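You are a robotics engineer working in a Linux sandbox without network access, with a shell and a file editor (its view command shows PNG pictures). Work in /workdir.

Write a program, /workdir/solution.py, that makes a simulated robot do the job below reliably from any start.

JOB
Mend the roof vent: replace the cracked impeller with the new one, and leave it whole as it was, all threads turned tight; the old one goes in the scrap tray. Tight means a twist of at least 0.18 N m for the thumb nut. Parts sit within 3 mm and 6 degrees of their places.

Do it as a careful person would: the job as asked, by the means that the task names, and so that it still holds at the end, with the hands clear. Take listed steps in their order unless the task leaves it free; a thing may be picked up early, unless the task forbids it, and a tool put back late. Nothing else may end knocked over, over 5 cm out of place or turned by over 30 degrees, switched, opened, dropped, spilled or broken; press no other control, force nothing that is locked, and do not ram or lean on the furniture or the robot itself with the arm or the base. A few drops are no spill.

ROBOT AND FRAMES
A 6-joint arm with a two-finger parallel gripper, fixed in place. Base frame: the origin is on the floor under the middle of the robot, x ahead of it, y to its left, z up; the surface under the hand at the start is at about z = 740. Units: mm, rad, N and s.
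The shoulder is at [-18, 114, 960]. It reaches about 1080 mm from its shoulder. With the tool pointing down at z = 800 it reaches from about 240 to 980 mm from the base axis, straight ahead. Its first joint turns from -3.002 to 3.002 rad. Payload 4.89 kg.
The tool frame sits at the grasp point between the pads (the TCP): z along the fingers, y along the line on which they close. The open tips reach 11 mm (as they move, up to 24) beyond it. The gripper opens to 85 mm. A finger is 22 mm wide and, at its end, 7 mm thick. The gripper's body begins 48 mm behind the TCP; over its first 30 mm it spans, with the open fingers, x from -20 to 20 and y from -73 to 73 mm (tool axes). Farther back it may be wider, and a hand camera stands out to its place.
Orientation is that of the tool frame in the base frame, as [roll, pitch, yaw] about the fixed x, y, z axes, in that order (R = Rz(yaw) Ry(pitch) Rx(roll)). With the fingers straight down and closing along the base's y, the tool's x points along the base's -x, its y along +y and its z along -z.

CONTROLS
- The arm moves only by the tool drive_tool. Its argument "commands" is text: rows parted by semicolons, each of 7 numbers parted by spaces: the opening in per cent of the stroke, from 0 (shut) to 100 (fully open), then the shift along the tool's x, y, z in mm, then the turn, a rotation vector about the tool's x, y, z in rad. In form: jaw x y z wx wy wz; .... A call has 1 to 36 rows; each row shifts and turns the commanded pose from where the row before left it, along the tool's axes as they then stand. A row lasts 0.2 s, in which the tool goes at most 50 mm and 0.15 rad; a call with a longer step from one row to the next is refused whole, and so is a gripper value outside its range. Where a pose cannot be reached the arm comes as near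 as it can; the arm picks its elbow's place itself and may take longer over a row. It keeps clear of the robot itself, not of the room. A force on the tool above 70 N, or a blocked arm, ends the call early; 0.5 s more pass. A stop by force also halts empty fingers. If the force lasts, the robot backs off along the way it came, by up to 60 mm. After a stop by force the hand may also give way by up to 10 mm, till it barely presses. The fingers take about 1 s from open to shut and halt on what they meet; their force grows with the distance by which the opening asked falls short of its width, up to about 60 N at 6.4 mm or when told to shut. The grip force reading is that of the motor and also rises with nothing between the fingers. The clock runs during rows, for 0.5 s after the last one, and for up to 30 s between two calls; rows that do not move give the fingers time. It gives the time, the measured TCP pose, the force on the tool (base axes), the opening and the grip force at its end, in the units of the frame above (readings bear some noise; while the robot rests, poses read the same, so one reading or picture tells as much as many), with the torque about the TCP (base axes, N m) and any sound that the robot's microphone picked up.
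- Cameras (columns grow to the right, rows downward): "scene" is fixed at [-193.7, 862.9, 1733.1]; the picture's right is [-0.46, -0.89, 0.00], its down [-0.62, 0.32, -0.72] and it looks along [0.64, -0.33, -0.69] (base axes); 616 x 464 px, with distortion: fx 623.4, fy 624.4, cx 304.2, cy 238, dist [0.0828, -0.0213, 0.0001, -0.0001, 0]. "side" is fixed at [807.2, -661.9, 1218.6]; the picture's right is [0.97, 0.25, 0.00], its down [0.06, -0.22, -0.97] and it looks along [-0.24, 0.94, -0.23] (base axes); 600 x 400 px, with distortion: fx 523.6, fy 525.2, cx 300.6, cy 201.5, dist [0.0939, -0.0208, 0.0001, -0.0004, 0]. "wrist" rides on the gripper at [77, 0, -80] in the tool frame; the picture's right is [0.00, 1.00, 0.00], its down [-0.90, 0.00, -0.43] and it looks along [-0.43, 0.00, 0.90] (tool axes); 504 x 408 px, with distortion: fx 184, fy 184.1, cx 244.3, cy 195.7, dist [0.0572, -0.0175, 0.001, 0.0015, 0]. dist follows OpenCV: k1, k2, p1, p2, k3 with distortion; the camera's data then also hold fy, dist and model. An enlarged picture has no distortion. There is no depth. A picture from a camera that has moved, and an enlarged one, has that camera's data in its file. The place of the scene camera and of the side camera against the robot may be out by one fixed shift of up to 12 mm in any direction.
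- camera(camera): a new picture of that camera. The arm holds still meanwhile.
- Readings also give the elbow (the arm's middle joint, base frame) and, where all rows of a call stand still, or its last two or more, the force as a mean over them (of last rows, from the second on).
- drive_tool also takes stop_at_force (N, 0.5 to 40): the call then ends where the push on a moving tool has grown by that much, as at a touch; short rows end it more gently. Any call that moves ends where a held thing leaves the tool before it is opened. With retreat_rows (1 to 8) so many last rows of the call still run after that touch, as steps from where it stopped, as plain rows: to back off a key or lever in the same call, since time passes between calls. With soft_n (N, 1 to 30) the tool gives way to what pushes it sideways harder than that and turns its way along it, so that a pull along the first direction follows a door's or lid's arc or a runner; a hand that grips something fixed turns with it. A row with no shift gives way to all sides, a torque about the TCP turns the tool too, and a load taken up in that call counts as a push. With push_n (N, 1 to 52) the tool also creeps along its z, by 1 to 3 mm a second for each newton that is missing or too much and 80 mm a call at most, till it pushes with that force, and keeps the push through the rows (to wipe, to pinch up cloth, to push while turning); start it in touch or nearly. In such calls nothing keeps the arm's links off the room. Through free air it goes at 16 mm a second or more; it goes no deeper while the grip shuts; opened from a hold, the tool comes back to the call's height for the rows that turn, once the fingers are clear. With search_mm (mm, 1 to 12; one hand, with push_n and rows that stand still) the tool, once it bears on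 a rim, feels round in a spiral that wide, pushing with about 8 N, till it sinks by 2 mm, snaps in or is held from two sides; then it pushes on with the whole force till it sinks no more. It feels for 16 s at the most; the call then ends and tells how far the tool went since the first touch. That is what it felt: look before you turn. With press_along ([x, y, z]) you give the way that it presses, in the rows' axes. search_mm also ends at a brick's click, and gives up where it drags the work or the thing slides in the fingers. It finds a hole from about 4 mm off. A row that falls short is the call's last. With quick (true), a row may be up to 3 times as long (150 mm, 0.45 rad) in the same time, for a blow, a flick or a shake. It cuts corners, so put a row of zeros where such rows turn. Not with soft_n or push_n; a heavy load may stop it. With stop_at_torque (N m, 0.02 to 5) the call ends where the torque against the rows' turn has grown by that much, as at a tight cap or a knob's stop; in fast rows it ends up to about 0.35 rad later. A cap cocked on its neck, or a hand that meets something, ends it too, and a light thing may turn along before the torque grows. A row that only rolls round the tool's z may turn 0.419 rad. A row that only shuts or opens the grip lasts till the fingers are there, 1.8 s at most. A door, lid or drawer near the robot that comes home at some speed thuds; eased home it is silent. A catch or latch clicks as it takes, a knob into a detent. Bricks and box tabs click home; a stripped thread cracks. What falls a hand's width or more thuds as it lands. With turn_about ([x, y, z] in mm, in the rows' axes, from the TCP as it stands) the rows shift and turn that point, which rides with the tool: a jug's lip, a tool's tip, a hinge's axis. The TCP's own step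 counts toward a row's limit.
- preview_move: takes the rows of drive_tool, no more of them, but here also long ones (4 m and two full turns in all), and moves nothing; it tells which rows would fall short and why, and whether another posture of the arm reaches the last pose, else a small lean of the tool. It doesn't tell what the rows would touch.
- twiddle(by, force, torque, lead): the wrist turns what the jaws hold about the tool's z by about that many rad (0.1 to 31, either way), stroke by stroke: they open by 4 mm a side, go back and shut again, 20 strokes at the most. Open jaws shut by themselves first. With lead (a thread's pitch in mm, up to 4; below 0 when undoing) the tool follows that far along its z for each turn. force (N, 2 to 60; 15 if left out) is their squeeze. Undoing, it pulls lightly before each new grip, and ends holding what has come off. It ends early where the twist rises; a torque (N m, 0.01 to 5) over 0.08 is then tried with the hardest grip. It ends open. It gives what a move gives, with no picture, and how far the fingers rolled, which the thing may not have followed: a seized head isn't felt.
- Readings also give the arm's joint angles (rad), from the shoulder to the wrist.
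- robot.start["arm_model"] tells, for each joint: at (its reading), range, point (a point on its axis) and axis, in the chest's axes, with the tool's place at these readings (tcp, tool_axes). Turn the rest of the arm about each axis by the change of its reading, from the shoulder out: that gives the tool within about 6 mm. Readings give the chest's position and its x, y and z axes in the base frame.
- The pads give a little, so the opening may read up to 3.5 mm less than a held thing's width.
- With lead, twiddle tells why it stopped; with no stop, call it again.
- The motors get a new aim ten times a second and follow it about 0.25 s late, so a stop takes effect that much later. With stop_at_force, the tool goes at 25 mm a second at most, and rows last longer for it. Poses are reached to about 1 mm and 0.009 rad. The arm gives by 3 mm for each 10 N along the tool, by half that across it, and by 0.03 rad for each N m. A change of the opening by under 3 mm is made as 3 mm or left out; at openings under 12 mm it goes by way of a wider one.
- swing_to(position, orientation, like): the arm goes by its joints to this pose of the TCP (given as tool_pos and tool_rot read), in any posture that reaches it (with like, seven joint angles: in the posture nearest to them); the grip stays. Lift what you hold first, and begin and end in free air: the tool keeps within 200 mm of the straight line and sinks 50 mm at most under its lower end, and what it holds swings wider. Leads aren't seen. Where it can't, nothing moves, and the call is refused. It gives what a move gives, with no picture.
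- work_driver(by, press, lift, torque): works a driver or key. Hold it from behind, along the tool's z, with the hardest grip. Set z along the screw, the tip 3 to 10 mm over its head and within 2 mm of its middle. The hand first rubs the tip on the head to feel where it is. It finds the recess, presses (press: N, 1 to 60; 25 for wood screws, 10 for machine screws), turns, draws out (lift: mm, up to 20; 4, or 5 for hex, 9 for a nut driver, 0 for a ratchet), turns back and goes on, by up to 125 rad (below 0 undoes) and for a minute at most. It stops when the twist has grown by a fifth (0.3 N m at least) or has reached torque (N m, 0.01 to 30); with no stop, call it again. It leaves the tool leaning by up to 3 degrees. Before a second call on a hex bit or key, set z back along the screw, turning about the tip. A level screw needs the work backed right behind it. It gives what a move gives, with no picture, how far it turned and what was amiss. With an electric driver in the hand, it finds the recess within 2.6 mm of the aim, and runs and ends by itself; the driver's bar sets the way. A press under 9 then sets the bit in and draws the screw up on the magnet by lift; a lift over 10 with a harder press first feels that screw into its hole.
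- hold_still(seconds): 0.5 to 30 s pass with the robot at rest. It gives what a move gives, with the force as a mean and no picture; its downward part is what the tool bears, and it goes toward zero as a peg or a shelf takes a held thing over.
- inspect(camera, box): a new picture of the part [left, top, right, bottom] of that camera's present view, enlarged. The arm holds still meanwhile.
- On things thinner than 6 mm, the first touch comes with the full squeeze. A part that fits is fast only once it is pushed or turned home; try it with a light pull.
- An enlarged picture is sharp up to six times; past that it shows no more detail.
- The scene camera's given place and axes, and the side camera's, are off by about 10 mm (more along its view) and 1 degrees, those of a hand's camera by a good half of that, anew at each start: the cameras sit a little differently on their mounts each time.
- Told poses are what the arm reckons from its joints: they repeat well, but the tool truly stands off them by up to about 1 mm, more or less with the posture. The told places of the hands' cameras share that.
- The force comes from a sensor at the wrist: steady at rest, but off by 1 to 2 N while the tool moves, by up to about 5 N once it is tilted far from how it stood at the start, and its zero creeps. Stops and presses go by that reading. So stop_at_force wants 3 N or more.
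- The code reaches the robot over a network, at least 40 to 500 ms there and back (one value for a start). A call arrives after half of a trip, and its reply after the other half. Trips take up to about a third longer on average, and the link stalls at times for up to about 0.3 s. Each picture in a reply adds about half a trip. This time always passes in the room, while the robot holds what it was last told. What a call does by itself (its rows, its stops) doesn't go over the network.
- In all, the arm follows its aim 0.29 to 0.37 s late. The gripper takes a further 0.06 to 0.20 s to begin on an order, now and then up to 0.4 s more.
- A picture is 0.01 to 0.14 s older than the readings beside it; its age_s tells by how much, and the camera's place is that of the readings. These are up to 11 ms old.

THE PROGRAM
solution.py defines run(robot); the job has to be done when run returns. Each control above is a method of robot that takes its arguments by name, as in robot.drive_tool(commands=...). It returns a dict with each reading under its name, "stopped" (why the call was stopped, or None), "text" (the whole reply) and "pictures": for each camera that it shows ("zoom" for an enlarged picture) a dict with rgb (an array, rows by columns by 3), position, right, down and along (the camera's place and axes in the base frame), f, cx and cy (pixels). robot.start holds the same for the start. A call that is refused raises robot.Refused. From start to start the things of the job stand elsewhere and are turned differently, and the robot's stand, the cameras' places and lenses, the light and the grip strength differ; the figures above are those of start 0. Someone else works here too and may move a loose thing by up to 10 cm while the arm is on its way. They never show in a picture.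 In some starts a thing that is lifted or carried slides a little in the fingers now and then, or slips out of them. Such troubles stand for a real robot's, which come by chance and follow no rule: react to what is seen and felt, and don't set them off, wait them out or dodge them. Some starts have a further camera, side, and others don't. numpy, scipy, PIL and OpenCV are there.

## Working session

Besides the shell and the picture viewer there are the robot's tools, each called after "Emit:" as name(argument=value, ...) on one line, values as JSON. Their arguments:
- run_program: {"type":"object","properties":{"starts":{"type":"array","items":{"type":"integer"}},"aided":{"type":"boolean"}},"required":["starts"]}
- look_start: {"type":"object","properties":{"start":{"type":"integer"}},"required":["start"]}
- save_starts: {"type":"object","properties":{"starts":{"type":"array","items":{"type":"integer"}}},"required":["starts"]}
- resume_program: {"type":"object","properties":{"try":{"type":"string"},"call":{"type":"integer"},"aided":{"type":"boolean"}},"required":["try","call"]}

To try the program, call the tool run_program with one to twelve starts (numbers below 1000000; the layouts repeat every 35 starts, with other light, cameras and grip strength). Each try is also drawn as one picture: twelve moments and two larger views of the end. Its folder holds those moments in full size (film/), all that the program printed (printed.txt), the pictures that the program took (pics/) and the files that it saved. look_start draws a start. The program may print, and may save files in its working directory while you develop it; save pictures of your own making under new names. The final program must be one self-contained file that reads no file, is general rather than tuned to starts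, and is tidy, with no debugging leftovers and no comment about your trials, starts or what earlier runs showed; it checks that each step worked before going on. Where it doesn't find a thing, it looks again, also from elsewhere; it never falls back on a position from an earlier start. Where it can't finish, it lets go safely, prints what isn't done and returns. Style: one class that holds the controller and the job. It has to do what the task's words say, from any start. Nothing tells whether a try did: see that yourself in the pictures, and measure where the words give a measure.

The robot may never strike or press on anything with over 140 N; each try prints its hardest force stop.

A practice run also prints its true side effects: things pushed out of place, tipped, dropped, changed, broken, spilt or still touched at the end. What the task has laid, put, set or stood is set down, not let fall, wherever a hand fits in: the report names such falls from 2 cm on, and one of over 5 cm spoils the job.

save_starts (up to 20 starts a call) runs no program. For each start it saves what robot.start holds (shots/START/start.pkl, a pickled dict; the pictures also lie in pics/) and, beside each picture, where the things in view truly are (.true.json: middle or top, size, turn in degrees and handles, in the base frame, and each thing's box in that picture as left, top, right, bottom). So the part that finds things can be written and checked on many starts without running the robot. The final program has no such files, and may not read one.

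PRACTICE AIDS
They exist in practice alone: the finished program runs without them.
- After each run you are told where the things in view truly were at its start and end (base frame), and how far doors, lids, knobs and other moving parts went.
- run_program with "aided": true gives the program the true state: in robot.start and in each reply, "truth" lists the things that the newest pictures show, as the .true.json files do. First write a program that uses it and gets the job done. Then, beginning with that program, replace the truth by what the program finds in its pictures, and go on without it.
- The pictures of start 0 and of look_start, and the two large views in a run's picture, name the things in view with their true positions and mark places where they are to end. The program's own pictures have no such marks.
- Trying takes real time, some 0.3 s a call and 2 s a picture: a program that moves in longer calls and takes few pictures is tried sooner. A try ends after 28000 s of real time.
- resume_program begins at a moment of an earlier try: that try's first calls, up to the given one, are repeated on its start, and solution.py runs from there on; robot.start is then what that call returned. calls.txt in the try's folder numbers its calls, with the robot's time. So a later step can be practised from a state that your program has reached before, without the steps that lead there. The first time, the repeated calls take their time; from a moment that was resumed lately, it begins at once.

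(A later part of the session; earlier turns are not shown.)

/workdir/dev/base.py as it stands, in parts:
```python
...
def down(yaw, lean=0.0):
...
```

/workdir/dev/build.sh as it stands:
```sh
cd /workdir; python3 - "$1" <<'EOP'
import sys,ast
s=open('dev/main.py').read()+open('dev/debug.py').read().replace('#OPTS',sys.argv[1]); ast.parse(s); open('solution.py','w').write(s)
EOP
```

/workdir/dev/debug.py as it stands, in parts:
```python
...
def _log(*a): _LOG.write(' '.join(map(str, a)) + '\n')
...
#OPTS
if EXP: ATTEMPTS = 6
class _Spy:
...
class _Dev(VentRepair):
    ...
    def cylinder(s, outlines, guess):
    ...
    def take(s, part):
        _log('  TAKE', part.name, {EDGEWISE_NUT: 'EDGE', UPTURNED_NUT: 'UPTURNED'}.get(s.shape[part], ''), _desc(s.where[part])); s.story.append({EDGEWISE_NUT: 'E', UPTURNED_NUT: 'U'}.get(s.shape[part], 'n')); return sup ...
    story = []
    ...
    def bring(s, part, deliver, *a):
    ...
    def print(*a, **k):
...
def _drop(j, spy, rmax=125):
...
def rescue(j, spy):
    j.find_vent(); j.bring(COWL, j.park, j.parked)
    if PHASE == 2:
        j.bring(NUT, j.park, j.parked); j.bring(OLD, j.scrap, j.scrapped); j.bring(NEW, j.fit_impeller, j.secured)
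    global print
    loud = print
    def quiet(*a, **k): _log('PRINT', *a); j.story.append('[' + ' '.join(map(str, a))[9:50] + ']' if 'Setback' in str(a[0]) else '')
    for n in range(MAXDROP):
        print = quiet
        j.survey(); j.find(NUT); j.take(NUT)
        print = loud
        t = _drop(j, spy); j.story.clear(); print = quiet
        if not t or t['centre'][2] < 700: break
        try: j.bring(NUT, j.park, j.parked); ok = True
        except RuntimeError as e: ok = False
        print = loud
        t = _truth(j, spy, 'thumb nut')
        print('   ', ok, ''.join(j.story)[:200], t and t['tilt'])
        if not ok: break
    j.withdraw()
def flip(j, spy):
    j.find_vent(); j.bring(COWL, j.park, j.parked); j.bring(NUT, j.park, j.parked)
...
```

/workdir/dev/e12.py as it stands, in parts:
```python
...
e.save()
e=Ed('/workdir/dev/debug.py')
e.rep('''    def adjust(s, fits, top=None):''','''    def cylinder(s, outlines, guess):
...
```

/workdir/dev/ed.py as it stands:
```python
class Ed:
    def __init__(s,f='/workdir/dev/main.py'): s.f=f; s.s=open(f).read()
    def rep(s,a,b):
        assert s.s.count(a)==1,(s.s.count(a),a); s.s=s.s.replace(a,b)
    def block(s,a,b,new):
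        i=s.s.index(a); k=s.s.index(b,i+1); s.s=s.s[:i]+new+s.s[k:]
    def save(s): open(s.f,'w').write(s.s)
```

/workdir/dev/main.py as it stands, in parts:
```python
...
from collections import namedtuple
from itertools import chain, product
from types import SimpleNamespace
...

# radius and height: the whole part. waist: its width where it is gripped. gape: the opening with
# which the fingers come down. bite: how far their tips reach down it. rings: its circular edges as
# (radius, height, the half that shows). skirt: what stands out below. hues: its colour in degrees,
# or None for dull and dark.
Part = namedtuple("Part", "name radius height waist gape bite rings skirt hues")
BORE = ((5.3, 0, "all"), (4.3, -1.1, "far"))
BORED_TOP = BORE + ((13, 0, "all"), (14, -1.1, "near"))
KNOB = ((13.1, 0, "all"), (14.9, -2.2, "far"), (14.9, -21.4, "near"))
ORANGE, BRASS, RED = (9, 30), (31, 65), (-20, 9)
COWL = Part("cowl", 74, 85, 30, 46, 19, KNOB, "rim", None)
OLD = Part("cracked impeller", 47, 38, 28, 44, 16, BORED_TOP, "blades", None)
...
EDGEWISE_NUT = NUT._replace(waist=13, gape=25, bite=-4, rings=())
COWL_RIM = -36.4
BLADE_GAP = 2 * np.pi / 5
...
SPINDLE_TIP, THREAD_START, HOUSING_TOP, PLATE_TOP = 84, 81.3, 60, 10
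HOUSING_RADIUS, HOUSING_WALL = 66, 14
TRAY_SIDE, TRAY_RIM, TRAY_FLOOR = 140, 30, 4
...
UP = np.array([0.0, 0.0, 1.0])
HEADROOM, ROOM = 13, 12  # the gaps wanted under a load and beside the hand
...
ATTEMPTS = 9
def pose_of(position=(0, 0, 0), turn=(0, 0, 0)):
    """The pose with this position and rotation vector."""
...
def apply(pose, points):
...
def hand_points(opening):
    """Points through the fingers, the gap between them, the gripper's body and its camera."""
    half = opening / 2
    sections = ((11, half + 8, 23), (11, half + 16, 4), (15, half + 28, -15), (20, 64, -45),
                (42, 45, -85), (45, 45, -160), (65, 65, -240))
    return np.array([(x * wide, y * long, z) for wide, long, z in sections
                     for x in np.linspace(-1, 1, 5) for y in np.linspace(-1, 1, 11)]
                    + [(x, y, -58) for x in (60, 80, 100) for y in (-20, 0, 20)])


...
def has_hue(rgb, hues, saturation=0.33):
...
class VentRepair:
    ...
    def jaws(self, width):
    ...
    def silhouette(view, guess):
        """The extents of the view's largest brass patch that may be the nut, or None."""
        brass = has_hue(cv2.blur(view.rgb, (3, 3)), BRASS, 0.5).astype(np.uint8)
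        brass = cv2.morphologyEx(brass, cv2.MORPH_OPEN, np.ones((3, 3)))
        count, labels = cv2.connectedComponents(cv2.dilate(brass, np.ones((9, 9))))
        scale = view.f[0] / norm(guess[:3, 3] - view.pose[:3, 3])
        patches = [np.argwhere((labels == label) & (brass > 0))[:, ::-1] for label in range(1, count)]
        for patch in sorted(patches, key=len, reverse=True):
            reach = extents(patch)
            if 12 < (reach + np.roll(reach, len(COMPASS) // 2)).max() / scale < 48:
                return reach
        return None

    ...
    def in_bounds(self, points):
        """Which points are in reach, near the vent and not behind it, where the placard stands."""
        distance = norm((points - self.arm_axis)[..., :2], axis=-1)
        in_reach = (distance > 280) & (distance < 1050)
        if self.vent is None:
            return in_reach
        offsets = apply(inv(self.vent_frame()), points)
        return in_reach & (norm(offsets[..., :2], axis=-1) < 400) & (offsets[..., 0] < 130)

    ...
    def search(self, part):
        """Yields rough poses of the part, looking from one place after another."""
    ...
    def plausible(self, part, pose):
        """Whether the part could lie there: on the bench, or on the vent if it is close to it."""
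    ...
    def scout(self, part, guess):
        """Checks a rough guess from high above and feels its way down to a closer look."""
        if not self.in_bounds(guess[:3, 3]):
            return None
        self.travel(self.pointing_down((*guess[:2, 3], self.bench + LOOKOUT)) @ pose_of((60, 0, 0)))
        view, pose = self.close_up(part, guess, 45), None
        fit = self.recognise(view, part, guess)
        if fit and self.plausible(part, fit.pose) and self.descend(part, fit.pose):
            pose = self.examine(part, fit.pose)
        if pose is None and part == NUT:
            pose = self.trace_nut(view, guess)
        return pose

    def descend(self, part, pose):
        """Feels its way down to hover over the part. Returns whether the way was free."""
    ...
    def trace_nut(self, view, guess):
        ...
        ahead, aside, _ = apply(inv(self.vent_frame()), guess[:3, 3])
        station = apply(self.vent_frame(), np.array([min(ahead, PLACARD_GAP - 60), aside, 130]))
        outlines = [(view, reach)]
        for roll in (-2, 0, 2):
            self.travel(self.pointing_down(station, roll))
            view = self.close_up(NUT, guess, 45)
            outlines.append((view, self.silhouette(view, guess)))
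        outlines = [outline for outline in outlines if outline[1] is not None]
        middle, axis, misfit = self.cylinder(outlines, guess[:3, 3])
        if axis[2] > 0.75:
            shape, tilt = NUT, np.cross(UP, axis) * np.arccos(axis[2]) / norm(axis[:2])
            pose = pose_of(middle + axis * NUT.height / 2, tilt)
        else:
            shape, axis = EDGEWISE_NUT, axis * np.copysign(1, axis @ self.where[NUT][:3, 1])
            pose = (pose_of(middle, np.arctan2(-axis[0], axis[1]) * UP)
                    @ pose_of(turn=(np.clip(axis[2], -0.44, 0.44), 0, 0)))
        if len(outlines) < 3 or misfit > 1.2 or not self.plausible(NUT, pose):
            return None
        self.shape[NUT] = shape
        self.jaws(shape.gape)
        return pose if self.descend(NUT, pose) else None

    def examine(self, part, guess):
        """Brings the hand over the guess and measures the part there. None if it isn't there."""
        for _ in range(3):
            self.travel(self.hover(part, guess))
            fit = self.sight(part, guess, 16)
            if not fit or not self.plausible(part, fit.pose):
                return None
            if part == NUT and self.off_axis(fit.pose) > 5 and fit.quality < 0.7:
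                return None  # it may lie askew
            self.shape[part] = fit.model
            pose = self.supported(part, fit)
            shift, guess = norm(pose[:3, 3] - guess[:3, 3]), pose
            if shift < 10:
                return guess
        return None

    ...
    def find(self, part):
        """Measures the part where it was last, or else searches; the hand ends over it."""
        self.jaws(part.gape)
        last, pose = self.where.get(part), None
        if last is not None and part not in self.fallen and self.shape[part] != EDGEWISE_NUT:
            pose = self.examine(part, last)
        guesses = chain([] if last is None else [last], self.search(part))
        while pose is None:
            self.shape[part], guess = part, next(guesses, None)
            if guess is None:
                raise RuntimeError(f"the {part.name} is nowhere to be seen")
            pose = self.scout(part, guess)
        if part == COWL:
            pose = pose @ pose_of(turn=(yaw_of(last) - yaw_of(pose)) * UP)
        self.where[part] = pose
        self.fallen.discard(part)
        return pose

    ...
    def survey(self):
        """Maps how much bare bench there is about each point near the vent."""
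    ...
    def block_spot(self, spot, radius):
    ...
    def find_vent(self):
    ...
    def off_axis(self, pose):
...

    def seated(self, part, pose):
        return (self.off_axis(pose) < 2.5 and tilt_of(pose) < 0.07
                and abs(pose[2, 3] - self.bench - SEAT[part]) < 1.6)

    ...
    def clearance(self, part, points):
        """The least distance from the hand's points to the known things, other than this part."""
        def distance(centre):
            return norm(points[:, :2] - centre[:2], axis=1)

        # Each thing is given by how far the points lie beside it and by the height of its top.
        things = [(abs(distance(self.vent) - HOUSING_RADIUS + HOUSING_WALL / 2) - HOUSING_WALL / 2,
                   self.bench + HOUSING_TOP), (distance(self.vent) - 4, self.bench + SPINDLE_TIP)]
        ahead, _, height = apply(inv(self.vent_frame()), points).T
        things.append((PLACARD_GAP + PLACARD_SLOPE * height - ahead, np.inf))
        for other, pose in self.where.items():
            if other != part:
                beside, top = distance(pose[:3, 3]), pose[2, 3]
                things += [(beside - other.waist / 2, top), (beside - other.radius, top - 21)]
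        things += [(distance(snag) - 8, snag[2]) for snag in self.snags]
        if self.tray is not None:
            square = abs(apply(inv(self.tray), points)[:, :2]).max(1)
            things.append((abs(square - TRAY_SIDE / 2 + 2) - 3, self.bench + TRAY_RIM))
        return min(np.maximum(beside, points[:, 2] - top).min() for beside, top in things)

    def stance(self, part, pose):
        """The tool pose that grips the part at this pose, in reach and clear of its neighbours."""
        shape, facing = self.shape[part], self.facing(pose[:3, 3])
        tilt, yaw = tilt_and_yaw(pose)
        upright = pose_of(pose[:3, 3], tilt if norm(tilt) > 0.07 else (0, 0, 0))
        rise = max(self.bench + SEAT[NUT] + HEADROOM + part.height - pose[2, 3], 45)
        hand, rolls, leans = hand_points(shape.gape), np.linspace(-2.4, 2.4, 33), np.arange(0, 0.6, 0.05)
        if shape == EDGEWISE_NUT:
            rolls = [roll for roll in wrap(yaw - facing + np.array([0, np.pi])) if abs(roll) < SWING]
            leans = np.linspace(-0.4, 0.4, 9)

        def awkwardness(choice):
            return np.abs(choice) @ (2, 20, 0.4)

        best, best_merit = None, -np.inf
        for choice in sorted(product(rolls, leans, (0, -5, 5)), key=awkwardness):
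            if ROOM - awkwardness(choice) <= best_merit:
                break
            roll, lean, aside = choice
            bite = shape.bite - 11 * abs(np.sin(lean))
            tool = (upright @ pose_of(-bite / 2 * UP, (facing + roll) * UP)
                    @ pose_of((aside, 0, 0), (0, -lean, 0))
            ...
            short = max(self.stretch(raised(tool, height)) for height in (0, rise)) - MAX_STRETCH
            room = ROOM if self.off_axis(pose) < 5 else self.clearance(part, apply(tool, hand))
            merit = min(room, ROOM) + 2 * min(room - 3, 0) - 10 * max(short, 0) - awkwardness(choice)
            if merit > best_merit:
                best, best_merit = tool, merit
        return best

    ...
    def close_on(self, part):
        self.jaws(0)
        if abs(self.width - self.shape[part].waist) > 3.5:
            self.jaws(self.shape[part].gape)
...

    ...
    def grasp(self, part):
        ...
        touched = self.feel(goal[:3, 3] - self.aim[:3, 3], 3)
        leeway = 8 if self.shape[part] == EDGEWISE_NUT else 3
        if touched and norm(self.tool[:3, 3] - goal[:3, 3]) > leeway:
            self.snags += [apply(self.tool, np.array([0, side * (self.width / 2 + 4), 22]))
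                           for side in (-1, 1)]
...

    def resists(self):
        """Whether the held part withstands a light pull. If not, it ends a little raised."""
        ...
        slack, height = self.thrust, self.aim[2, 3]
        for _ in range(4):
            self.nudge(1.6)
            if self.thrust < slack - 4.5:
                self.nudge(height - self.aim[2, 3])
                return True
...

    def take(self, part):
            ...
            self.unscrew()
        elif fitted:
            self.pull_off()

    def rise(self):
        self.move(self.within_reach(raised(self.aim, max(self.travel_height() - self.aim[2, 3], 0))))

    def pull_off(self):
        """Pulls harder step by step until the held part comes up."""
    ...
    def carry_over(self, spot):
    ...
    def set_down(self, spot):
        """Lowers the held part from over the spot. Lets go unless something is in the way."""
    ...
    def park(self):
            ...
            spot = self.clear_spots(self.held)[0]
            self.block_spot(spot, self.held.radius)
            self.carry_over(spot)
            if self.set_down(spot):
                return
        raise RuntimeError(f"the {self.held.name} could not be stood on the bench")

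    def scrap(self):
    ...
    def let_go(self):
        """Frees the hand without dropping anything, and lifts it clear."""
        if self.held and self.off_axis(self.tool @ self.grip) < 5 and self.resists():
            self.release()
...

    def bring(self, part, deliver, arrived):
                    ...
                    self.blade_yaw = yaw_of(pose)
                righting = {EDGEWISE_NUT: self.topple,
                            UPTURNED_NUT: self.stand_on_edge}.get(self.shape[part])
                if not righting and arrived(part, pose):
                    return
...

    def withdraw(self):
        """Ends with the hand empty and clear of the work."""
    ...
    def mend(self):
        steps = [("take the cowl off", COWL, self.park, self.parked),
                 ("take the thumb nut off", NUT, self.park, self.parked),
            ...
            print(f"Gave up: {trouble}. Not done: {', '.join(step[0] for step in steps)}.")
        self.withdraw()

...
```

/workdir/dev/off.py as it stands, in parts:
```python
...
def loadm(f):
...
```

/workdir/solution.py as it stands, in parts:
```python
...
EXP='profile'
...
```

View /tmp/a.png

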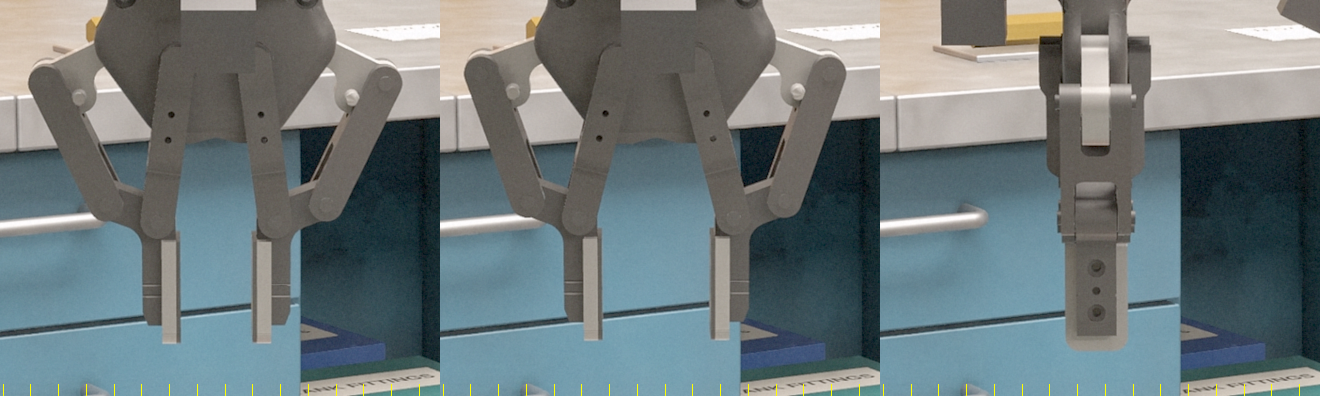

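```bash
cd /workdir/dev; cp main.py main_v3.py; cat > e13.py <<'EOF'
from ed import Ed
e=Ed()
e.block('# radius and height: the whole part.','BORE =','''# radius and height: the whole part. waist: its width where it is gripped. gape: the opening with
# which the fingers come down. bite: how far their tips reach down it. play: how far waist and bite
# may be off. rings: its circular edges as (radius, height, the half that shows). skirt: what
# stands out below. hues: its colour in degrees, or None for dull and dark.
Part = namedtuple("Part", "name radius height waist gape bite play rings skirt hues")
''')
e.block('COWL = Part(','COWL_RIM =','''COWL = Part("cowl", 74, 85, 30, 46, 19, 3.5, KNOB, "rim", None)
OLD = Part("cracked impeller", 47, 38, 28, 44, 16, 3.5, BORED_TOP, "blades", None)
NEW = Part("new impeller", 47, 38, 28, 44, 16, 3.5, BORED_TOP, "blades", ORANGE)
NUT = Part("thumb nut", 14, 13, 28, 44, 11, 3.5, BORED_TOP + ((14, -12.5, "near"),), None, BRASS)
# The nut as it may lie after a fall. Its underside has no chamfer. On its edge or sunk in the
# housing, its frame sits in its middle, with y along the line on which the fingers are to close.
UPTURNED_NUT = NUT._replace(rings=BORE + ((13.85, 0, "all"), (14, -12, "near")))
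EDGEWISE_NUT = NUT._replace(waist=13, gape=25, bite=-4, play=6, rings=())
SUNKEN_NUT = NUT._replace(waist=20, gape=36, bite=3, play=11, rings=())
''')
e.rep('HOUSING_RADIUS, HOUSING_WALL = 66, 14','HOUSING_RADIUS, HOUSING_BORE, BLADE_FOOT = 66, 52, 39')
e.rep('''        things = [(abs(distance(self.vent) - HOUSING_RADIUS + HOUSING_WALL / 2) - HOUSING_WALL / 2,
                   self.bench + HOUSING_TOP), (distance(self.vent) - 4, self.bench + SPINDLE_TIP)]
''','''        things = [(distance(self.vent) - HOUSING_RADIUS, self.bench + HOUSING_TOP),
                  (distance(self.vent) - 4, self.bench + SPINDLE_TIP)]
''')
e.rep('''    sections = ((11, half + 8, 23), (11, half + 16, 4), (15, half + 28, -15), (20, 64, -45),
                (42, 45, -85), (45, 45, -160), (65, 65, -240))
''','''    sections = ((11, half + 7, 23), (10, half + 14, 16), (11, half + 14, -2), (14, half + 30, -19),
                (20, half + 42, -45), (20, 72, -72), (42, 45, -85), (45, 45, -160), (65, 65, -240))
''')
e.rep('''        if shape == EDGEWISE_NUT:
            rolls =''','''        if not shape.rings:
            rolls =''')
e.rep('''            room = ROOM if self.off_axis(pose) < 5 else self.clearance(part, apply(tool, hand))
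''','''            room = ROOM if inside else self.clearance(part, apply(tool, hand))
''')
e.rep('''        best, best_merit = None, -np.inf
''','''        best, best_merit, inside = None, -np.inf, self.off_axis(pose) < HOUSING_BORE
''')
e.rep('''self.shape[part].waist) > 3.5:''','''self.shape[part].waist) > self.shape[part].play:''')
e.rep('''        leeway = 8 if self.shape[part] == EDGEWISE_NUT else 3
        if touched and norm(self.tool[:3, 3] - goal[:3, 3]) > leeway:
''','''        if touched and norm(self.tool[:3, 3] - goal[:3, 3]) > self.shape[part].play:
''')
e.rep('''        elif fitted:
            self.pull_off()
''','''        elif fitted:
            self.pull_off()
        elif self.shape[part] == SUNKEN_NUT and self.resists():
            raise RuntimeError("the thumb nut is jammed in the housing")
''')
e.rep("self.off_axis(self.tool @ self.grip) < 5 and self.resists()","self.off_axis(self.tool @ self.grip) < HOUSING_BORE and self.resists()")
e.rep('''        if fit and self.plausible(part, fit.pose) and self.descend(part, fit.pose):
            pose = self.examine(part, fit.pose)
''','''        if (fit and self.plausible(part, fit.pose) and not (part == NUT and self.sunken(fit.pose))
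                and self.descend(part, fit.pose)):
            pose = self.examine(part, fit.pose)
''')
e.block('''        middle, axis, misfit = self.cylinder(outlines, guess[:3, 3])
        if axis''','''    def examine(''','''        middle, axis, misfit = self.cylinder(outlines, guess[:3, 3])
        if len(outlines) < 3 or misfit > 1.2 or not self.plausible(NUT, pose_of(middle)):
            return None
        if self.sunken(pose_of(middle)) and self.fitted() and middle[2] < self.bench + BLADE_FOOT:
            raise LookupError("the thumb nut lies under the blades")
        self.shape[NUT], pose = self.lying(middle, axis)
        self.jaws(self.shape[NUT].gape)
        return pose if self.descend(NUT, pose) else None

    def lying(self, middle, axis):
        """The shape and the pose by which to take the nut with this middle and axis."""
        if self.sunken(pose_of(middle)):
            x, y, z = middle - self.vent
            inward = min(np.hypot(x, y), 34)  # this leaves the fingers room by the wall
            return SUNKEN_NUT, pose_of(self.vent, np.arctan2(y, x) * UP) @ pose_of((inward, 0, z))
        if axis[2] > 0.75:
            tilt = np.cross(UP, axis) * np.arccos(axis[2]) / norm(axis[:2])
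            return NUT, pose_of(middle + axis * NUT.height / 2, tilt)
        axis = axis * np.copysign(1, axis @ self.where[NUT][:3, 1])
        return EDGEWISE_NUT, (pose_of(middle, np.arctan2(-axis[0], axis[1]) * UP)
                              @ pose_of(turn=(np.clip(axis[2], -0.44, 0.44), 0, 0)))

''')
e.rep("and self.shape[part] != EDGEWISE_NUT:","and self.shape[part].rings:")
e.rep("[last], self.search(part))","[last], self.search(part), self.search(part))")
e.rep('''                raise RuntimeError(f"the {part.name} is nowhere to be seen")''','''                raise LookupError(f"the {part.name} is nowhere to be seen")''')
e.rep('''    def seated(self, part, pose):''','''    def sunken(self, pose):
        return 5 < self.off_axis(pose) < HOUSING_BORE

    def fitted(self):
        """The impeller that is on the spindle, if any."""
        return next((part for part in (OLD, NEW)
                     if part in self.where and self.off_axis(self.where[part]) < 5), None)

    def seated(self, part, pose):''')
e.rep('''                righting = {EDGEWISE_NUT: self.topple,
                            UPTURNED_NUT: self.stand_on_edge}.get(self.shape[part])
''','''                righting = {SUNKEN_NUT: self.park, EDGEWISE_NUT: self.topple,
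                            UPTURNED_NUT: self.stand_on_edge}.get(self.shape[part])
''')
e.rep('''    def withdraw(self):''','''    def bring_nut(self, deliver, arrived):
        """Brings the nut. If it is lost under the blades, the impeller comes off for it first."""
        try:
            return self.bring(NUT, deliver, arrived)
        except (LookupError, RuntimeError) as trouble:
            impeller = self.fitted()
            if not impeller or not (NUT in self.fallen or self.sunken(self.where[NUT])):
                raise
            print(f"Setback: {trouble}")
        self.where[NUT] = pose_of(self.vent + BLADE_FOOT * UP)
        self.fallen.add(NUT)
        if impeller == OLD:
            self.bring(OLD, self.scrap, self.scrapped)
        else:
            self.bring(NEW, self.park, self.parked)
            self.bring(NUT, self.park, self.parked)
            self.bring(NEW, self.fit_impeller, self.secured)
        return self.bring(NUT, deliver, arrived)

    def withdraw(self):''')
e.block('''        steps = [("take the cowl off"''','''        self.withdraw()''','''        steps = [("take the cowl off", partial(self.bring, COWL, self.park, self.parked)),
                 ("take the thumb nut off", partial(self.bring_nut, self.park, self.parked)),
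                 ("scrap the cracked impeller", partial(self.bring, OLD, self.scrap, self.scrapped)),
                 ("fit the new impeller", partial(self.bring, NEW, self.fit_impeller, self.secured)),
                 ("screw the thumb nut tight", partial(self.bring_nut, self.screw_on, self.secured)),
                 ("snap the cowl on", partial(self.bring, COWL, self.snap_on, self.secured))]
        try:
            self.find_vent()
            while steps:
                steps[0][1]()
                steps.pop(0)
            print("The vent is mended.")
        except (LookupError, *self.troubles) as trouble:
            print(f"Gave up: {trouble}. Not done: {', '.join(name for name, _ in steps)}.")
''')
e.rep('from itertools import','from functools import partial\nfrom itertools import')
e.save()
e=Ed('/workdir/dev/debug.py')
e.rep("try: j.bring(NUT, j.park, j.parked); ok = True\n        except RuntimeError as e: ok = False","try: j.bring_nut(j.park, j.parked); ok = True\n        except (RuntimeError, LookupError) as e: ok = False; j.story.append(str(e)[10:])")
e.rep("        if not t or t['centre'][2] < 700: break\n","        if t and t['centre'][2] < 700: break\n")
e.s=e.s.replace("{EDGEWISE_NUT: 'E', UPTURNED_NUT: 'U'}","{EDGEWISE_NUT: 'E', UPTURNED_NUT: 'U', SUNKEN_NUT: 'S', OLD: 'o', NEW: 'w'}").replace("{EDGEWISE_NUT: 'EDGE',","{SUNKEN_NUT: 'SUNK', EDGEWISE_NUT: 'EDGE',")
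e.rep("[9:50]","[13:34]")
e.rep("        if not ok: break\n","        if not ok: break\n        if not j.fitted(): j.bring(NEW, j.fit_impeller, j.secured)\n")
e.rep("if EXP: ATTEMPTS = 6","")
e.save()
EOF
python3 e13.py && python3 -c "import main"; sh build.sh "EXP='rescue';MAXDROP=3;SALT=2;STATIC=(20,50)"
```

```text
(no output)
```

Emit:
run_program(starts=[131,132,134,135,137,138,139,140], aided=true)

```text
start 131: the program ran to its end; ended at 573 s after 276 calls; force stops 0; side effects: none; picture: runs/031_start131/film.png
truly, at the start (base frame, mm): new impeller middle [526.0, 637.0, 759.0], turned 75.0 degrees; vent cowl middle [668.0, 506.0, 831.0], turned -45.0 degrees; cracked impeller middle [669.0, 505.0, 795.0], turned -45.0 degrees; scrap top [795.0, 364.0, 744.0], turned -45.0 degrees
truly, at the end (base frame, mm): new impeller middle [526.0, 637.0, 759.0], turned 75.0 degrees; thumb nut middle [583.0, 431.0, 747.0], turned 95.0 degrees; vent cowl middle [653.0, 201.0, 782.0], turned -69.0 degrees; cracked impeller middle [669.0, 504.0, 795.0], turned -57.0 degrees; scrap top [795.0, 364.0, 744.0], turned -45.0 degrees; scrap tray middle [795.0, 364.0, 755.0], turned -45.0 degrees; leaflet middle [813.0, 719.0, 873.0], turned -30.0 degrees; lock collar middle [909.0, 259.0, 748.0], turned -45.0 degrees
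[36 t69.4] Setback: the cowl slipped out of the fingers
[44 t80.0] Taking the cowl again
[143 t272.4] DROP thumb nut 22 -> r 39 z 51 tilt 112
[267 t554.3]     True S[thumb nut is jammed i]SE[thumb nut slipped out]UE 0
CRASH RuntimeError('the fingers missed the thumb nut') ['take', 'grasp', 'close_on']

start 132: the program ran to its end; ended at 1109 s after 523 calls; force stops 0; side effects: none; picture: runs/031_start132/film.png
truly, at the start (base frame, mm): new impeller middle [521.0, 760.0, 759.0], turned 81.0 degrees; vent cowl middle [668.0, 647.0, 831.0], turned -45.0 degrees; cracked impeller middle [669.0, 646.0, 795.0], turned -45.0 degrees; scrap top [795.0, 506.0, 744.0], turned -45.0 degrees
truly, at the end (base frame, mm): new impeller middle [669.0, 648.0, 795.0], turned 42.0 degrees; thumb nut middle [484.0, 603.0, 747.0], turned 116.0 degrees; vent cowl middle [541.0, 455.0, 782.0], turned -51.0 degrees; cracked impeller middle [799.0, 503.0, 763.0], turned -42.0 degrees; scrap top [795.0, 506.0, 744.0], turned -45.0 degrees; scrap tray middle [795.0, 506.0, 755.0], turned -45.0 degrees; leaflet middle [853.0, 808.0, 873.0], turned -37.0 degrees; lock collar middle [863.0, 354.0, 748.0], turned -45.0 degrees
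[129 t256.4] DROP thumb nut 38 -> r 38 z 31 tilt 90
[251 t531.6]     True [thumb nut lies under ]oS[fingers met something]S[fingers met something]SE 0
[294 t618.3] DROP thumb nut 23 -> r 34 z 31 tilt 90
[412 t879.1]     True [thumb nut lies under ]wSEw 0
[427 t908.4] DROP thumb nut 49 -> r 38 z 32 tilt 52
[521 t1103.1]     True [thumb nut lies under ]wSw 0

start 134: the program ran to its end; ended at 1559 s after 688 calls; force stops 0; side effects: none; picture: runs/031_start134/film.png
truly, at the start (base frame, mm): new impeller middle [376.0, 518.0, 759.0], turned -133.0 degrees; vent cowl middle [562.0, 541.0, 831.0], turned -45.0 degrees; cracked impeller middle [563.0, 540.0, 795.0], turned -45.0 degrees; scrap top [689.0, 400.0, 744.0], turned -45.0 degrees
truly, at the end (base frame, mm): new impeller middle [561.0, 541.0, 795.0], turned -176.0 degrees; thumb nut middle [562.0, 232.0, 747.0], turned 33.0 degrees; vent cowl middle [438.0, 346.0, 782.0], turned -54.0 degrees; cracked impeller middle [690.0, 397.0, 763.0], turned -47.0 degrees; scrap top [689.0, 400.0, 744.0], turned -45.0 degrees; scrap tray middle [689.0, 400.0, 755.0], turned -45.0 degrees; lock collar middle [757.0, 247.0, 748.0], turned -45.0 degrees
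[125 t256.9] DROP thumb nut 38 -> r 33 z 22 tilt 180
[243 t533.8]     True [thumb nut lies under ]oS[thumb nut slipped out]UE 0
[289 t631.5] DROP thumb nut 22 -> r 30 z 30 tilt 90
[447 t1002.5]     True [thumb nut lies under ]wS[thumb nut slipped out]SEw 0
[462 t1033.5] DROP thumb nut 43 -> r 36 z 48 tilt 114
[686 t1552.8]     True S[thumb nut is jammed i][thumb nut lies under ]wSEU[thumb nut slipped out]U[thumb nut slipped out]UE[thumb nut slipped out]w 0

start 135: the program ran to its end; ended at 1269 s after 605 calls; force stops 0; side effects: none; picture: runs/031_start135/film.png
truly, at the start (base frame, mm): new impeller middle [418.0, 589.0, 759.0], turned 79.0 degrees; vent cowl middle [633.0, 541.0, 831.0], turned -45.0 degrees; cracked impeller middle [634.0, 540.0, 795.0], turned -45.0 degrees; scrap top [760.0, 400.0, 744.0], turned -45.0 degrees
truly, at the end (base frame, mm): new impeller middle [634.0, 542.0, 795.0], turned 38.0 degrees; thumb nut middle [486.0, 708.0, 747.0], turned -150.0 degrees; vent cowl middle [490.0, 327.0, 782.0], turned -67.0 degrees; cracked impeller middle [758.0, 400.0, 763.0], turned -52.0 degrees; scrap top [760.0, 400.0, 744.0], turned -45.0 degrees; scrap tray middle [760.0, 400.0, 755.0], turned -45.0 degrees; leaflet middle [856.0, 652.0, 873.0], turned -32.0 degrees; lock collar middle [827.0, 247.0, 748.0], turned -45.0 degrees
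[35 t72.1] Setback: the cowl slipped out of the fingers
[129 t253.5] DROP thumb nut 38 -> r 39 z 48 tilt 73
[226 t455.2]     True S[thumb nut is jammed i][thumb nut lies under ]oS 0
[267 t538.4] DROP thumb nut 45 -> r 35 z 23 tilt 180
[472 t986.5]     True [thumb nut lies under ]wSU[thumb nut slipped out]U[thumb nut slipped out]UEw 0
[487 t1016.6] DROP thumb nut 36 -> r 34 z 23 tilt 180
[603 t1262.9]     True [thumb nut lies under ]wS[thumb nut slipped out]Sw 0

start 137: the program ran to its end; ended at 718 s after 377 calls; force stops 0; side effects: none; picture: runs/031_start137/film.png
truly, at the start (base frame, mm): new impeller middle [467.0, 646.0, 759.0], turned 117.0 degrees; vent cowl middle [668.0, 576.0, 831.0], turned -45.0 degrees; cracked impeller middle [669.0, 575.0, 795.0], turned -45.0 degrees; scrap top [795.0, 435.0, 744.0], turned -45.0 degrees
truly, at the end (base frame, mm): new impeller middle [668.0, 578.0, 795.0], turned 114.0 degrees; thumb nut middle [455.0, 431.0, 747.0], turned 65.0 degrees; vent cowl middle [545.0, 381.0, 782.0], turned -54.0 degrees; cracked impeller middle [798.0, 431.0, 763.0], turned -48.0 degrees; scrap top [795.0, 435.0, 744.0], turned -45.0 degrees; scrap tray middle [795.0, 435.0, 755.0], turned -45.0 degrees
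[130 t227.2] DROP thumb nut 45 -> r 36 z 52 tilt 145
[342 t655.8]     True S[thumb nut is jammed i]S[thumb nut is jammed i]S[thumb nut is jammed i][thumb nut lies under ]oSEUE 0
CRASH RuntimeError('the fingers missed the thumb nut') ['take', 'grasp', 'close_on']

start 138: the program ran to its end; ended at 861 s after 471 calls; force stops 0; side effects: none; picture: runs/031_start138/film.png
truly, at the start (base frame, mm): new impeller middle [438.0, 734.0, 759.0], turned 28.0 degrees; vent cowl middle [598.0, 647.0, 831.0], turned -45.0 degrees; cracked impeller middle [598.0, 646.0, 795.0], turned -45.0 degrees; scrap top [725.0, 506.0, 744.0], turned -45.0 degrees
truly, at the end (base frame, mm): new impeller middle [389.0, 585.0, 759.0], turned 96.0 degrees; thumb nut middle [563.0, 634.0, 763.0], turned -96.0 degrees; vent cowl middle [498.0, 432.0, 782.0], turned -54.0 degrees; cracked impeller middle [726.0, 502.0, 763.0], turned -46.0 degrees; scrap top [725.0, 506.0, 744.0], turned -45.0 degrees; scrap tray middle [725.0, 506.0, 755.0], turned -45.0 degrees; lock collar middle [792.0, 354.0, 748.0], turned -45.0 degrees; leaflet middle [796.0, 810.0, 873.0], turned -28.0 degrees
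[124 t229.9] DROP thumb nut 35 -> r 39 z 49 tilt 96
[258 t521.9]     True S[fingers missed the th][thumb nut lies under ]oSUE 0
[299 t596.6] DROP thumb nut 48 -> r 36 z 24 tilt 180
[469 t853.1]     False [thumb nut lies under ]wnut is nowhere to be seen 180

start 139: the program ran to its end; ended at 751 s after 401 calls; force stops 0; side effects: none; picture: runs/031_start139/film.png
truly, at the start (base frame, mm): new impeller middle [488.0, 707.0, 759.0], turned 69.0 degrees; vent cowl middle [597.0, 577.0, 831.0], turned -45.0 degrees; cracked impeller middle [598.0, 576.0, 795.0], turned -45.0 degrees; scrap top [725.0, 435.0, 744.0], turned -45.0 degrees; red valve middle [851.0, 229.0, 779.0], turned -45.0 degrees; lock collar middle [792.0, 283.0, 748.0], turned -45.0 degrees; yellow valve middle [889.0, 268.0, 779.0], turned -45.0 degrees
truly, at the end (base frame, mm): new impeller middle [598.0, 578.0, 795.0], turned 86.0 degrees; thumb nut middle [399.0, 489.0, 746.0], turned -27.0 degrees; vent cowl middle [457.0, 393.0, 782.0], turned -51.0 degrees; cracked impeller middle [726.0, 432.0, 763.0], turned -72.0 degrees; scrap top [725.0, 435.0, 744.0], turned -45.0 degrees; scrap tray middle [725.0, 435.0, 755.0], turned -45.0 degrees; leaflet middle [705.0, 767.0, 873.0], turned -40.0 degrees; lock collar middle [792.0, 283.0, 748.0], turned -45.0 degrees; lock collar middle [838.0, 330.0, 748.0], turned -45.0 degrees
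[125 t226.0] DROP thumb nut 33 -> r 37 z 23 tilt 0
[233 t413.2]     True [thumb nut lies under ]oS 0
[274 t489.1] DROP thumb nut 35 -> r 34 z 30 tilt 90
[391 t727.8]     True [thumb nut lies under ]wSE[thumb nut slipped out]w 0
CRASH RuntimeError('the thumb nut slipped out of the fingers') ['rise', 'move', 'follow']

start 140: the program ran to its end; ended at 1616 s after 722 calls; force stops 0; side effects: none; picture: runs/031_start140/film.png
truly, at the start (base frame, mm): new impeller middle [461.0, 475.0, 759.0], turned -95.0 degrees; vent cowl middle [597.0, 577.0, 831.0], turned -45.0 degrees; cracked impeller middle [598.0, 576.0, 795.0], turned -45.0 degrees; scrap top [725.0, 435.0, 744.0], turned -45.0 degrees
truly, at the end (base frame, mm): new impeller middle [597.0, 576.0, 795.0], turned -111.0 degrees; thumb nut middle [402.0, 603.0, 747.0], turned 154.0 degrees; vent cowl middle [543.0, 313.0, 782.0], turned -62.0 degrees; cracked impeller middle [726.0, 431.0, 763.0], turned -53.0 degrees; scrap top [725.0, 435.0, 744.0], turned -45.0 degrees; scrap tray middle [725.0, 435.0, 755.0], turned -45.0 degrees; leaflet middle [789.0, 722.0, 873.0], turned -51.0 degrees; lock collar middle [792.0, 283.0, 748.0], turned -45.0 degrees
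[129 t261.8] DROP thumb nut 40 -> r 31 z 31 tilt 90
[268 t583.6]     True [thumb nut lies under ]oSEUE 0
[309 t667.3] DROP thumb nut 41 -> r 41 z 50 tilt 89
[562 t1249.5]     True S[thumb nut is jammed i]S[thumb nut is jammed i]S[thumb nut is jammed i]S[thumb nut is jammed i][thumb nut lies under ]wS[fingers met something]SUEw 0
[577 t1280.2] DROP thumb nut 43 -> r 33 z 23 tilt 180
[720 t1609.7]     True [thumb nut lies under ]wSUEw 0
```

```bash
cd /workdir/runs; for s in 131 134 135 139; do echo == $s; grep -B3 "PRINT.*nut slipped" 031_start$s/log.txt | grep -v -E "PRINT|^--|MATCH" | cut -c1-135; done; echo; tac 031_start138/log.txt | sed -n '1,/BRING/p' | tac | grep -E "MATCH|CYL|scout" | head -16 | cut -c1-190
```

```text
== 131
212 t421.8 grasp/close_on/jaws [565.7, 378.4, 780.8] [3.141, 0.002, -1.351] F [0.7, 0.2, 0.1] Tz -0.02 w 12.8
  GRIP thumb nut False pos [ 0.19 -0.81 28.44] change [0. 0. 0.] rot [0. 0. 0.]
213 t423.6 topple/travel/move [563.7, 381.0, 880.3] [-3.13, -0.021, -1.396] F [0.6, 0.5, -0.4] Tz -0.04 w 0.0 stopped in row 5: the hel
265 t554.3 examine/travel/move [511.2, 434.3, 808.1] [3.141, -0.002, -2.587] F [0.5, 0.3, 0.4] Tz -0.02 w 44.3
== 134
183 t383.9 take/resists/nudge [530.9, 532.2, 792.2] [-3.138, 0.002, -2.875] F [-1.0, -0.1, 0.0] Tz 0.0 w 28.1
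184 t385.5 take/resists/nudge [530.9, 532.1, 793.5] [-3.138, 0.002, -2.875] F [-0.5, -0.2, -0.3] Tz -0.01 w 28.1
185 t388.2 carry_over/travel/move [442.6, 648.4, 873.4] [-3.14, 0.004, -2.669] F [-0.5, -0.6, 0.4] Tz 0.0 w 0.0 heard: thud stopped in 
241 t533.8 examine/travel/move [589.1, 267.6, 809.6] [3.14, 0.0, -2.908] F [-0.7, -1.1, 0.0] Tz 0.0 w 44.4
364 t807.3 take/resists/nudge [538.1, 559.8, 795.1] [-3.138, 0.0, 2.468] F [-0.5, -0.1, -0.9] Tz -0.01 w 29.1
365 t808.9 take/resists/nudge [538.3, 559.8, 796.2] [-3.138, 0.0, 2.468] F [-0.6, 0.4, -1.3] Tz 0.0 w 29.1
366 t810.8 carry_over/travel/move [529.3, 555.4, 871.3] [-3.138, 0.0, 2.468] F [-0.6, 0.4, -1.0] Tz 0.0 w 0.0 stopped in row 5: the hel
445 t1002.5 examine/travel/move [316.9, 481.8, 810.4] [-3.136, 0.0, -2.309] F [-0.5, -0.1, -0.6] Tz 0.0 w 44.8
  GRIP thumb nut True pos [-0.36  0.19 13.1 ] change [-0.5   0.2   0.71] rot [-0.03 -0.62  0.  ]
595 t1345.7 carry_over/travel/move [535.5, 210.4, 864.5] [3.138, -0.004, -2.985] F [0.5, -0.6, -1.2] Tz -0.01 w 0.0 stopped in row 5: t
  GRIP thumb nut True pos [ 0.26  0.21 13.25] change [-0.06  0.42  0.27] rot [-0.44 -0.43  0.  ]
608 t1373.4 carry_over/travel/move [537.0, 198.6, 865.6] [-3.14, 0.003, -3.011] F [0.2, 0.4, -2.0] Tz -0.01 w 0.0 stopped in row 5: the
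649 t1476.7 grasp/close_on/jaws [584.1, 257.8, 780.2] [-3.14, -0.002, 2.196] F [0.0, 0.3, -1.3] Tz -0.01 w 12.8
  GRIP thumb nut False pos [ 0.54 -0.98 27.51] change [0. 0. 0.] rot [0. 0. 0.]
650 t1478.3 topple/travel/move [584.0, 257.8, 878.5] [-3.14, -0.002, 2.196] F [0.4, -0.7, -1.7] Tz -0.01 w 0.0 stopped in row 4: the he
684 t1552.8 examine/travel/move [562.1, 231.5, 811.0] [3.14, 0.0, -2.955] F [-0.8, -0.4, -1.6] Tz -0.01 w 45.2
== 135
  GRIP thumb nut True pos [-0.81  0.31 12.05] change [-0.72  0.14  0.29] rot [-0.1  -0.91  0.  ]
350 t706.3 carry_over/travel/move [509.2, 617.5, 861.7] [3.14, 0.0, -2.374] F [0.4, 0.5, -0.1] Tz -0.01 w 0.0 stopped in row 5: the hel
372 t756.4 bring/stand_on_edge/feel [667.4, 269.3, 765.5] [3.136, -0.846, 2.175] F [0.8, 0.7, 1.0] Tz 0.0 w 45.2
373 t758.1 stand_on_edge/close_on/jaws [667.4, 269.2, 765.7] [3.136, -0.846, 2.175] F [1.0, 0.3, 1.4] Tz -0.01 w 27.5
374 t761.8 bring/stand_on_edge/move [650.4, 292.5, 785.0] [-3.14, 0.545, 2.168] F [1.5, -1.1, 0.0] Tz -0.05 w 0.0 stopped in row 16: th
470 t986.5 examine/travel/move [602.1, 241.9, 809.9] [3.136, -0.004, -3.101] F [0.1, -0.4, -0.5] Tz -0.01 w 42.5
542 t1129.8 take/resists/nudge [640.9, 509.0, 791.0] [-3.141, 0.004, -1.349] F [-0.2, 0.1, -1.4] Tz -0.04 w 27.2
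543 t1131.3 take/resists/nudge [640.9, 509.3, 792.1] [-3.141, 0.004, -1.349] F [0.3, 0.3, -1.4] Tz -0.04 w 27.2
544 t1133.0 carry_over/travel/move [637.9, 511.9, 870.9] [-3.138, 0.003, -1.34] F [0.2, -0.3, -0.3] Tz -0.02 w 0.0 stopped in row 5: th
601 t1262.9 examine/travel/move [486.8, 708.2, 810.0] [-3.14, 0.0, -2.274] F [-0.2, -0.5, 0.3] Tz -0.02 w 42.5
== 139
350 t646.3 grasp/close_on/jaws [418.0, 531.3, 783.9] [-3.14, -0.002, -2.548] F [0.0, -0.1, -0.1] Tz 0.03 w 12.8
  GRIP thumb nut False pos [ 0.43  0.58 28.64] change [0. 0. 0.] rot [0. 0. 0.]
351 t647.9 topple/travel/move [414.6, 533.5, 880.2] [-3.124, 0.023, -2.51] F [0.6, -0.8, -0.2] Tz 0.02 w 0.0 stopped in row 5: the held
389 t727.8 examine/travel/move [439.6, 495.7, 811.2] [-3.14, 0.049, 1.74] F [0.0, -0.7, 0.1] Tz 0.04 w 42.3

337 t667.2 scout/travel/move [552.4, 607.8, 938.8] [3.138, -0.004, -2.423] F [-0.2, -0.5, -0.2] Tz 0.01 w 45.2
  MATCH#58 338 thumb nut wrist held=False guess [597.1  646.77 777.9 ] -> None cpu 0.3 TRUE [563.0, 634.0] 770.0 tilt 180 yaw -96.0
  MATCH#59 338 thumb nut wrist held=False guess [597.1  646.77 777.9 ] -> None cpu 0.3 TRUE [563.0, 634.0] 770.0 tilt 180 yaw -96.0
  MATCH#60 341 thumb nut wrist held=False guess [597.1  646.77 825.9 ] -> None cpu 0.2 TRUE [563.0, 634.0] 770.0 tilt 180 yaw -96.0
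  MATCH#61 341 thumb nut wrist held=False guess [597.1  646.77 825.9 ] -> None cpu 0.2 TRUE [563.0, 634.0] 770.0 tilt 180 yaw -96.0
  MATCH#62 342 thumb nut wrist held=False guess [729.1  390.77 751.9 ] -> None cpu 0.3 TRUE [563.0, 634.0] 770.0 tilt 180 yaw -96.0
  MATCH#63 342 thumb nut wrist held=False guess [729.1  390.77 751.9 ] -> None cpu 0.3 TRUE [563.0, 634.0] 770.0 tilt 180 yaw -96.0
  MATCH#64 343 thumb nut wrist held=False guess [385.1  934.77 751.9 ] -> None cpu 0.3 TRUE [563.0, 634.0] 770.0 tilt 180 yaw -96.0
  MATCH#65 343 thumb nut wrist held=False guess [385.1  934.77 751.9 ] -> None cpu 0.3 TRUE [563.0, 634.0] 770.0 tilt 180 yaw -96.0
  MATCH#66 344 thumb nut wrist held=False guess [409.1  962.77 751.9 ] -> None cpu 0.3 TRUE [563.0, 634.0] 770.0 tilt 180 yaw -96.0
  MATCH#67 344 thumb nut wrist held=False guess [409.1  962.77 751.9 ] -> None cpu 0.3 TRUE [563.0, 634.0] 770.0 tilt 180 yaw -96.0
  MATCH#68 345 thumb nut wrist held=False guess [861.1  350.77 751.9 ] -> None cpu 0.3 TRUE [563.0, 634.0] 770.0 tilt 180 yaw -96.0
  MATCH#69 345 thumb nut wrist held=False guess [861.1  350.77 751.9 ] -> None cpu 0.3 TRUE [563.0, 634.0] 770.0 tilt 180 yaw -96.0
346 t677.4 scout/travel/move [803.5, 336.2, 939.1] [3.14, -0.003, -2.878] F [-0.4, 0.1, -0.2] Tz -0.01 w 45.2
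  MATCH#70 347 thumb nut wrist held=False guess [861.1  350.77 751.9 ] -> None cpu 0.3 TRUE [563.0, 634.0] 770.0 tilt 180 yaw -96.0
  MATCH#71 347 thumb nut wrist held=False guess [861.1  350.77 751.9 ] -> None cpu 0.3 TRUE [563.0, 634.0] 770.0 tilt 180 yaw -96.0
```

```bash
cd /workdir/dev; python3 vm.py 3 031_start138 58 60 68
```

```text
031_start138 58 thumb nut None ([563.0, 634.0], 770.0, 180)
031_start138 60 thumb nut None ([563.0, 634.0], 770.0, 180)
031_start138 68 thumb nut None ([563.0, 634.0], 770.0, 180)
```

View /tmp/a.png

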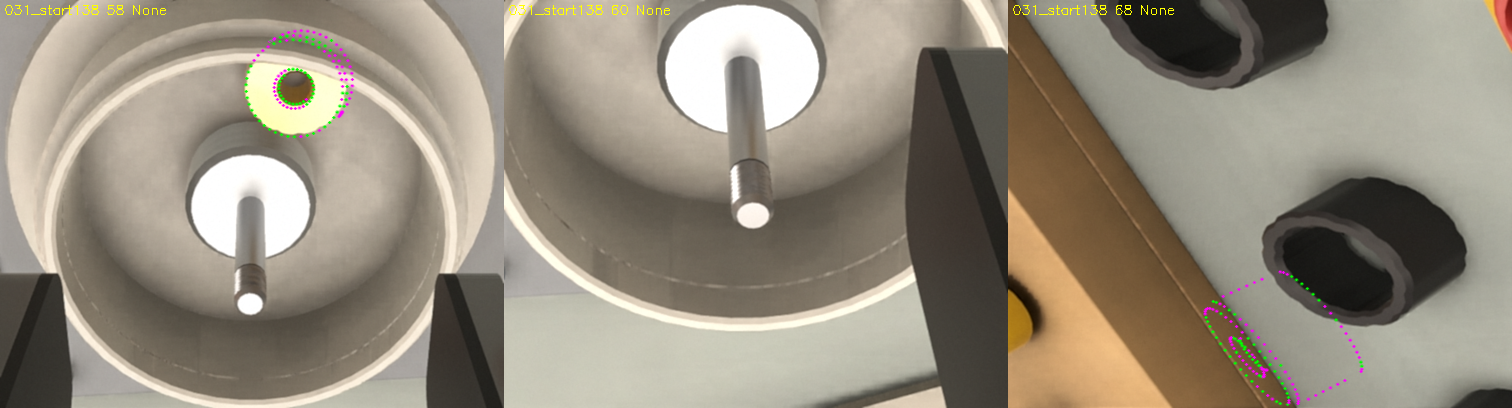

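```bash
cd /workdir/dev; cat > e14.py <<'EOF'
from ed import Ed
e=Ed()
e.rep('''        brass = has_hue(cv2.blur(view.rgb, (3, 3)), BRASS, 0.5).astype(np.uint8)
        brass = cv2.morphologyEx(brass, cv2.MORPH_OPEN, np.ones((3, 3)))
''','''        rgb = cv2.blur(view.rgb, (3, 3))
        brass = has_hue(rgb, BRASS, 0.5) | has_hue(rgb, GLARING_BRASS, 0.15) & (rgb.max(2) > 235)
        brass = cv2.morphologyEx(brass.astype(np.uint8), cv2.MORPH_OPEN, np.ones((3, 3)))
''')
e.rep("ORANGE, BRASS, RED = (9, 30), (31, 65), (-20, 9)","RED, ORANGE, BRASS, GLARING_BRASS = (-20, 9), (9, 30), (31, 65), (50, 65)")
e.rep("axis=-1) < 400)","axis=-1) < 370)")
e.rep('''        if self.sunken(pose_of(middle)):
            x, y, z''','''        if self.sunken(pose_of(middle)) and (axis[2] > 0.6 or not self.fitted()):
            x, y, z''')
e.rep('''            self.block_spot(spot, self.held.radius)
            self.carry_over(spot)
            if self.set_down(spot):
                return
''','''            self.carry_over(spot)
            if self.set_down(spot):
                return
            self.block_spot(spot, self.held.radius)
''')
e.rep('''        elif self.shape[part] == SUNKEN_NUT and self.resists():
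            raise RuntimeError("the thumb nut is jammed in the housing")''','''        elif self.sunken(self.where[part]) and self.resists():
            raise RuntimeError(f"the {part.name} is jammed in the housing")''')
e.save()
e=Ed('/workdir/dev/debug.py')
e.rep("        j.survey(); j.find(NUT); j.take(NUT)\n","""        for _ in range(4):
            try: j.let_go(); j.survey(); j.find(NUT); j.take(NUT); j.rise(); break
            except RuntimeError: pass
""")
e.s+='''def drops(j, spy):
    global print
    loud = print
    def quiet(*a, **k): _log('PRINT', *a); j.story.append('[' + ' '.join(map(str, a))[13:44] + ']' if 'Setback' in str(a[0]) else '')
    j.find_vent()
    steps = [(COWL, j.park, j.parked), (NUT, j.park, j.parked), (OLD, j.scrap, j.scrapped), (NEW, j.fit_impeller, j.secured), (NUT, j.screw_on, j.secured), (COWL, j.snap_on, j.secured)]
    for n, (part, deliver, arrived) in enumerate(steps):
        j.story.clear(); left = [n in STEPS]
        def sabotage():
            global print
            if left[0]:
                left[0] = False; print = loud
                try: _drop(j, spy)
                finally: print = quiet
                raise RuntimeError('the forced drop')
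            deliver()
        print = quiet
        try: j.bring_nut(sabotage, arrived) if part == NUT else j.bring(part, sabotage, arrived); ok = True
        except (RuntimeError, LookupError) as e: ok = False; j.story.append(str(e))
        print = loud
        if n in STEPS or not ok: print('   ', ok, ''.join(j.story)[:160])
        if not ok or n == max(STEPS): break
    j.withdraw()
'''
e.save()
EOF
python3 e14.py && python3 - <<'EOF'
from off import *
j,v,p,d=loadm('/workdir/runs/031_start138/m058.pkl'); print(j.silhouette(v,d['guess']))
EOF
sh build.sh "EXP='drops';STEPS=(2,3);SALT=3;STATIC=(5,110)"
```

```text
[ 345.    355.92  355.38  341.87  318.2   283.66  239.88  188.97  133.     74.06   13.78  -44.12  -99.7  -148.41 -190.41 -222.74 -246.   -257.48 -257.06 -245.92 -224.86 -194.33 -156.17 -111.73
  -63.     -8.96   54.9   121.55  183.85  239.36  285.67  321.4 ]
```

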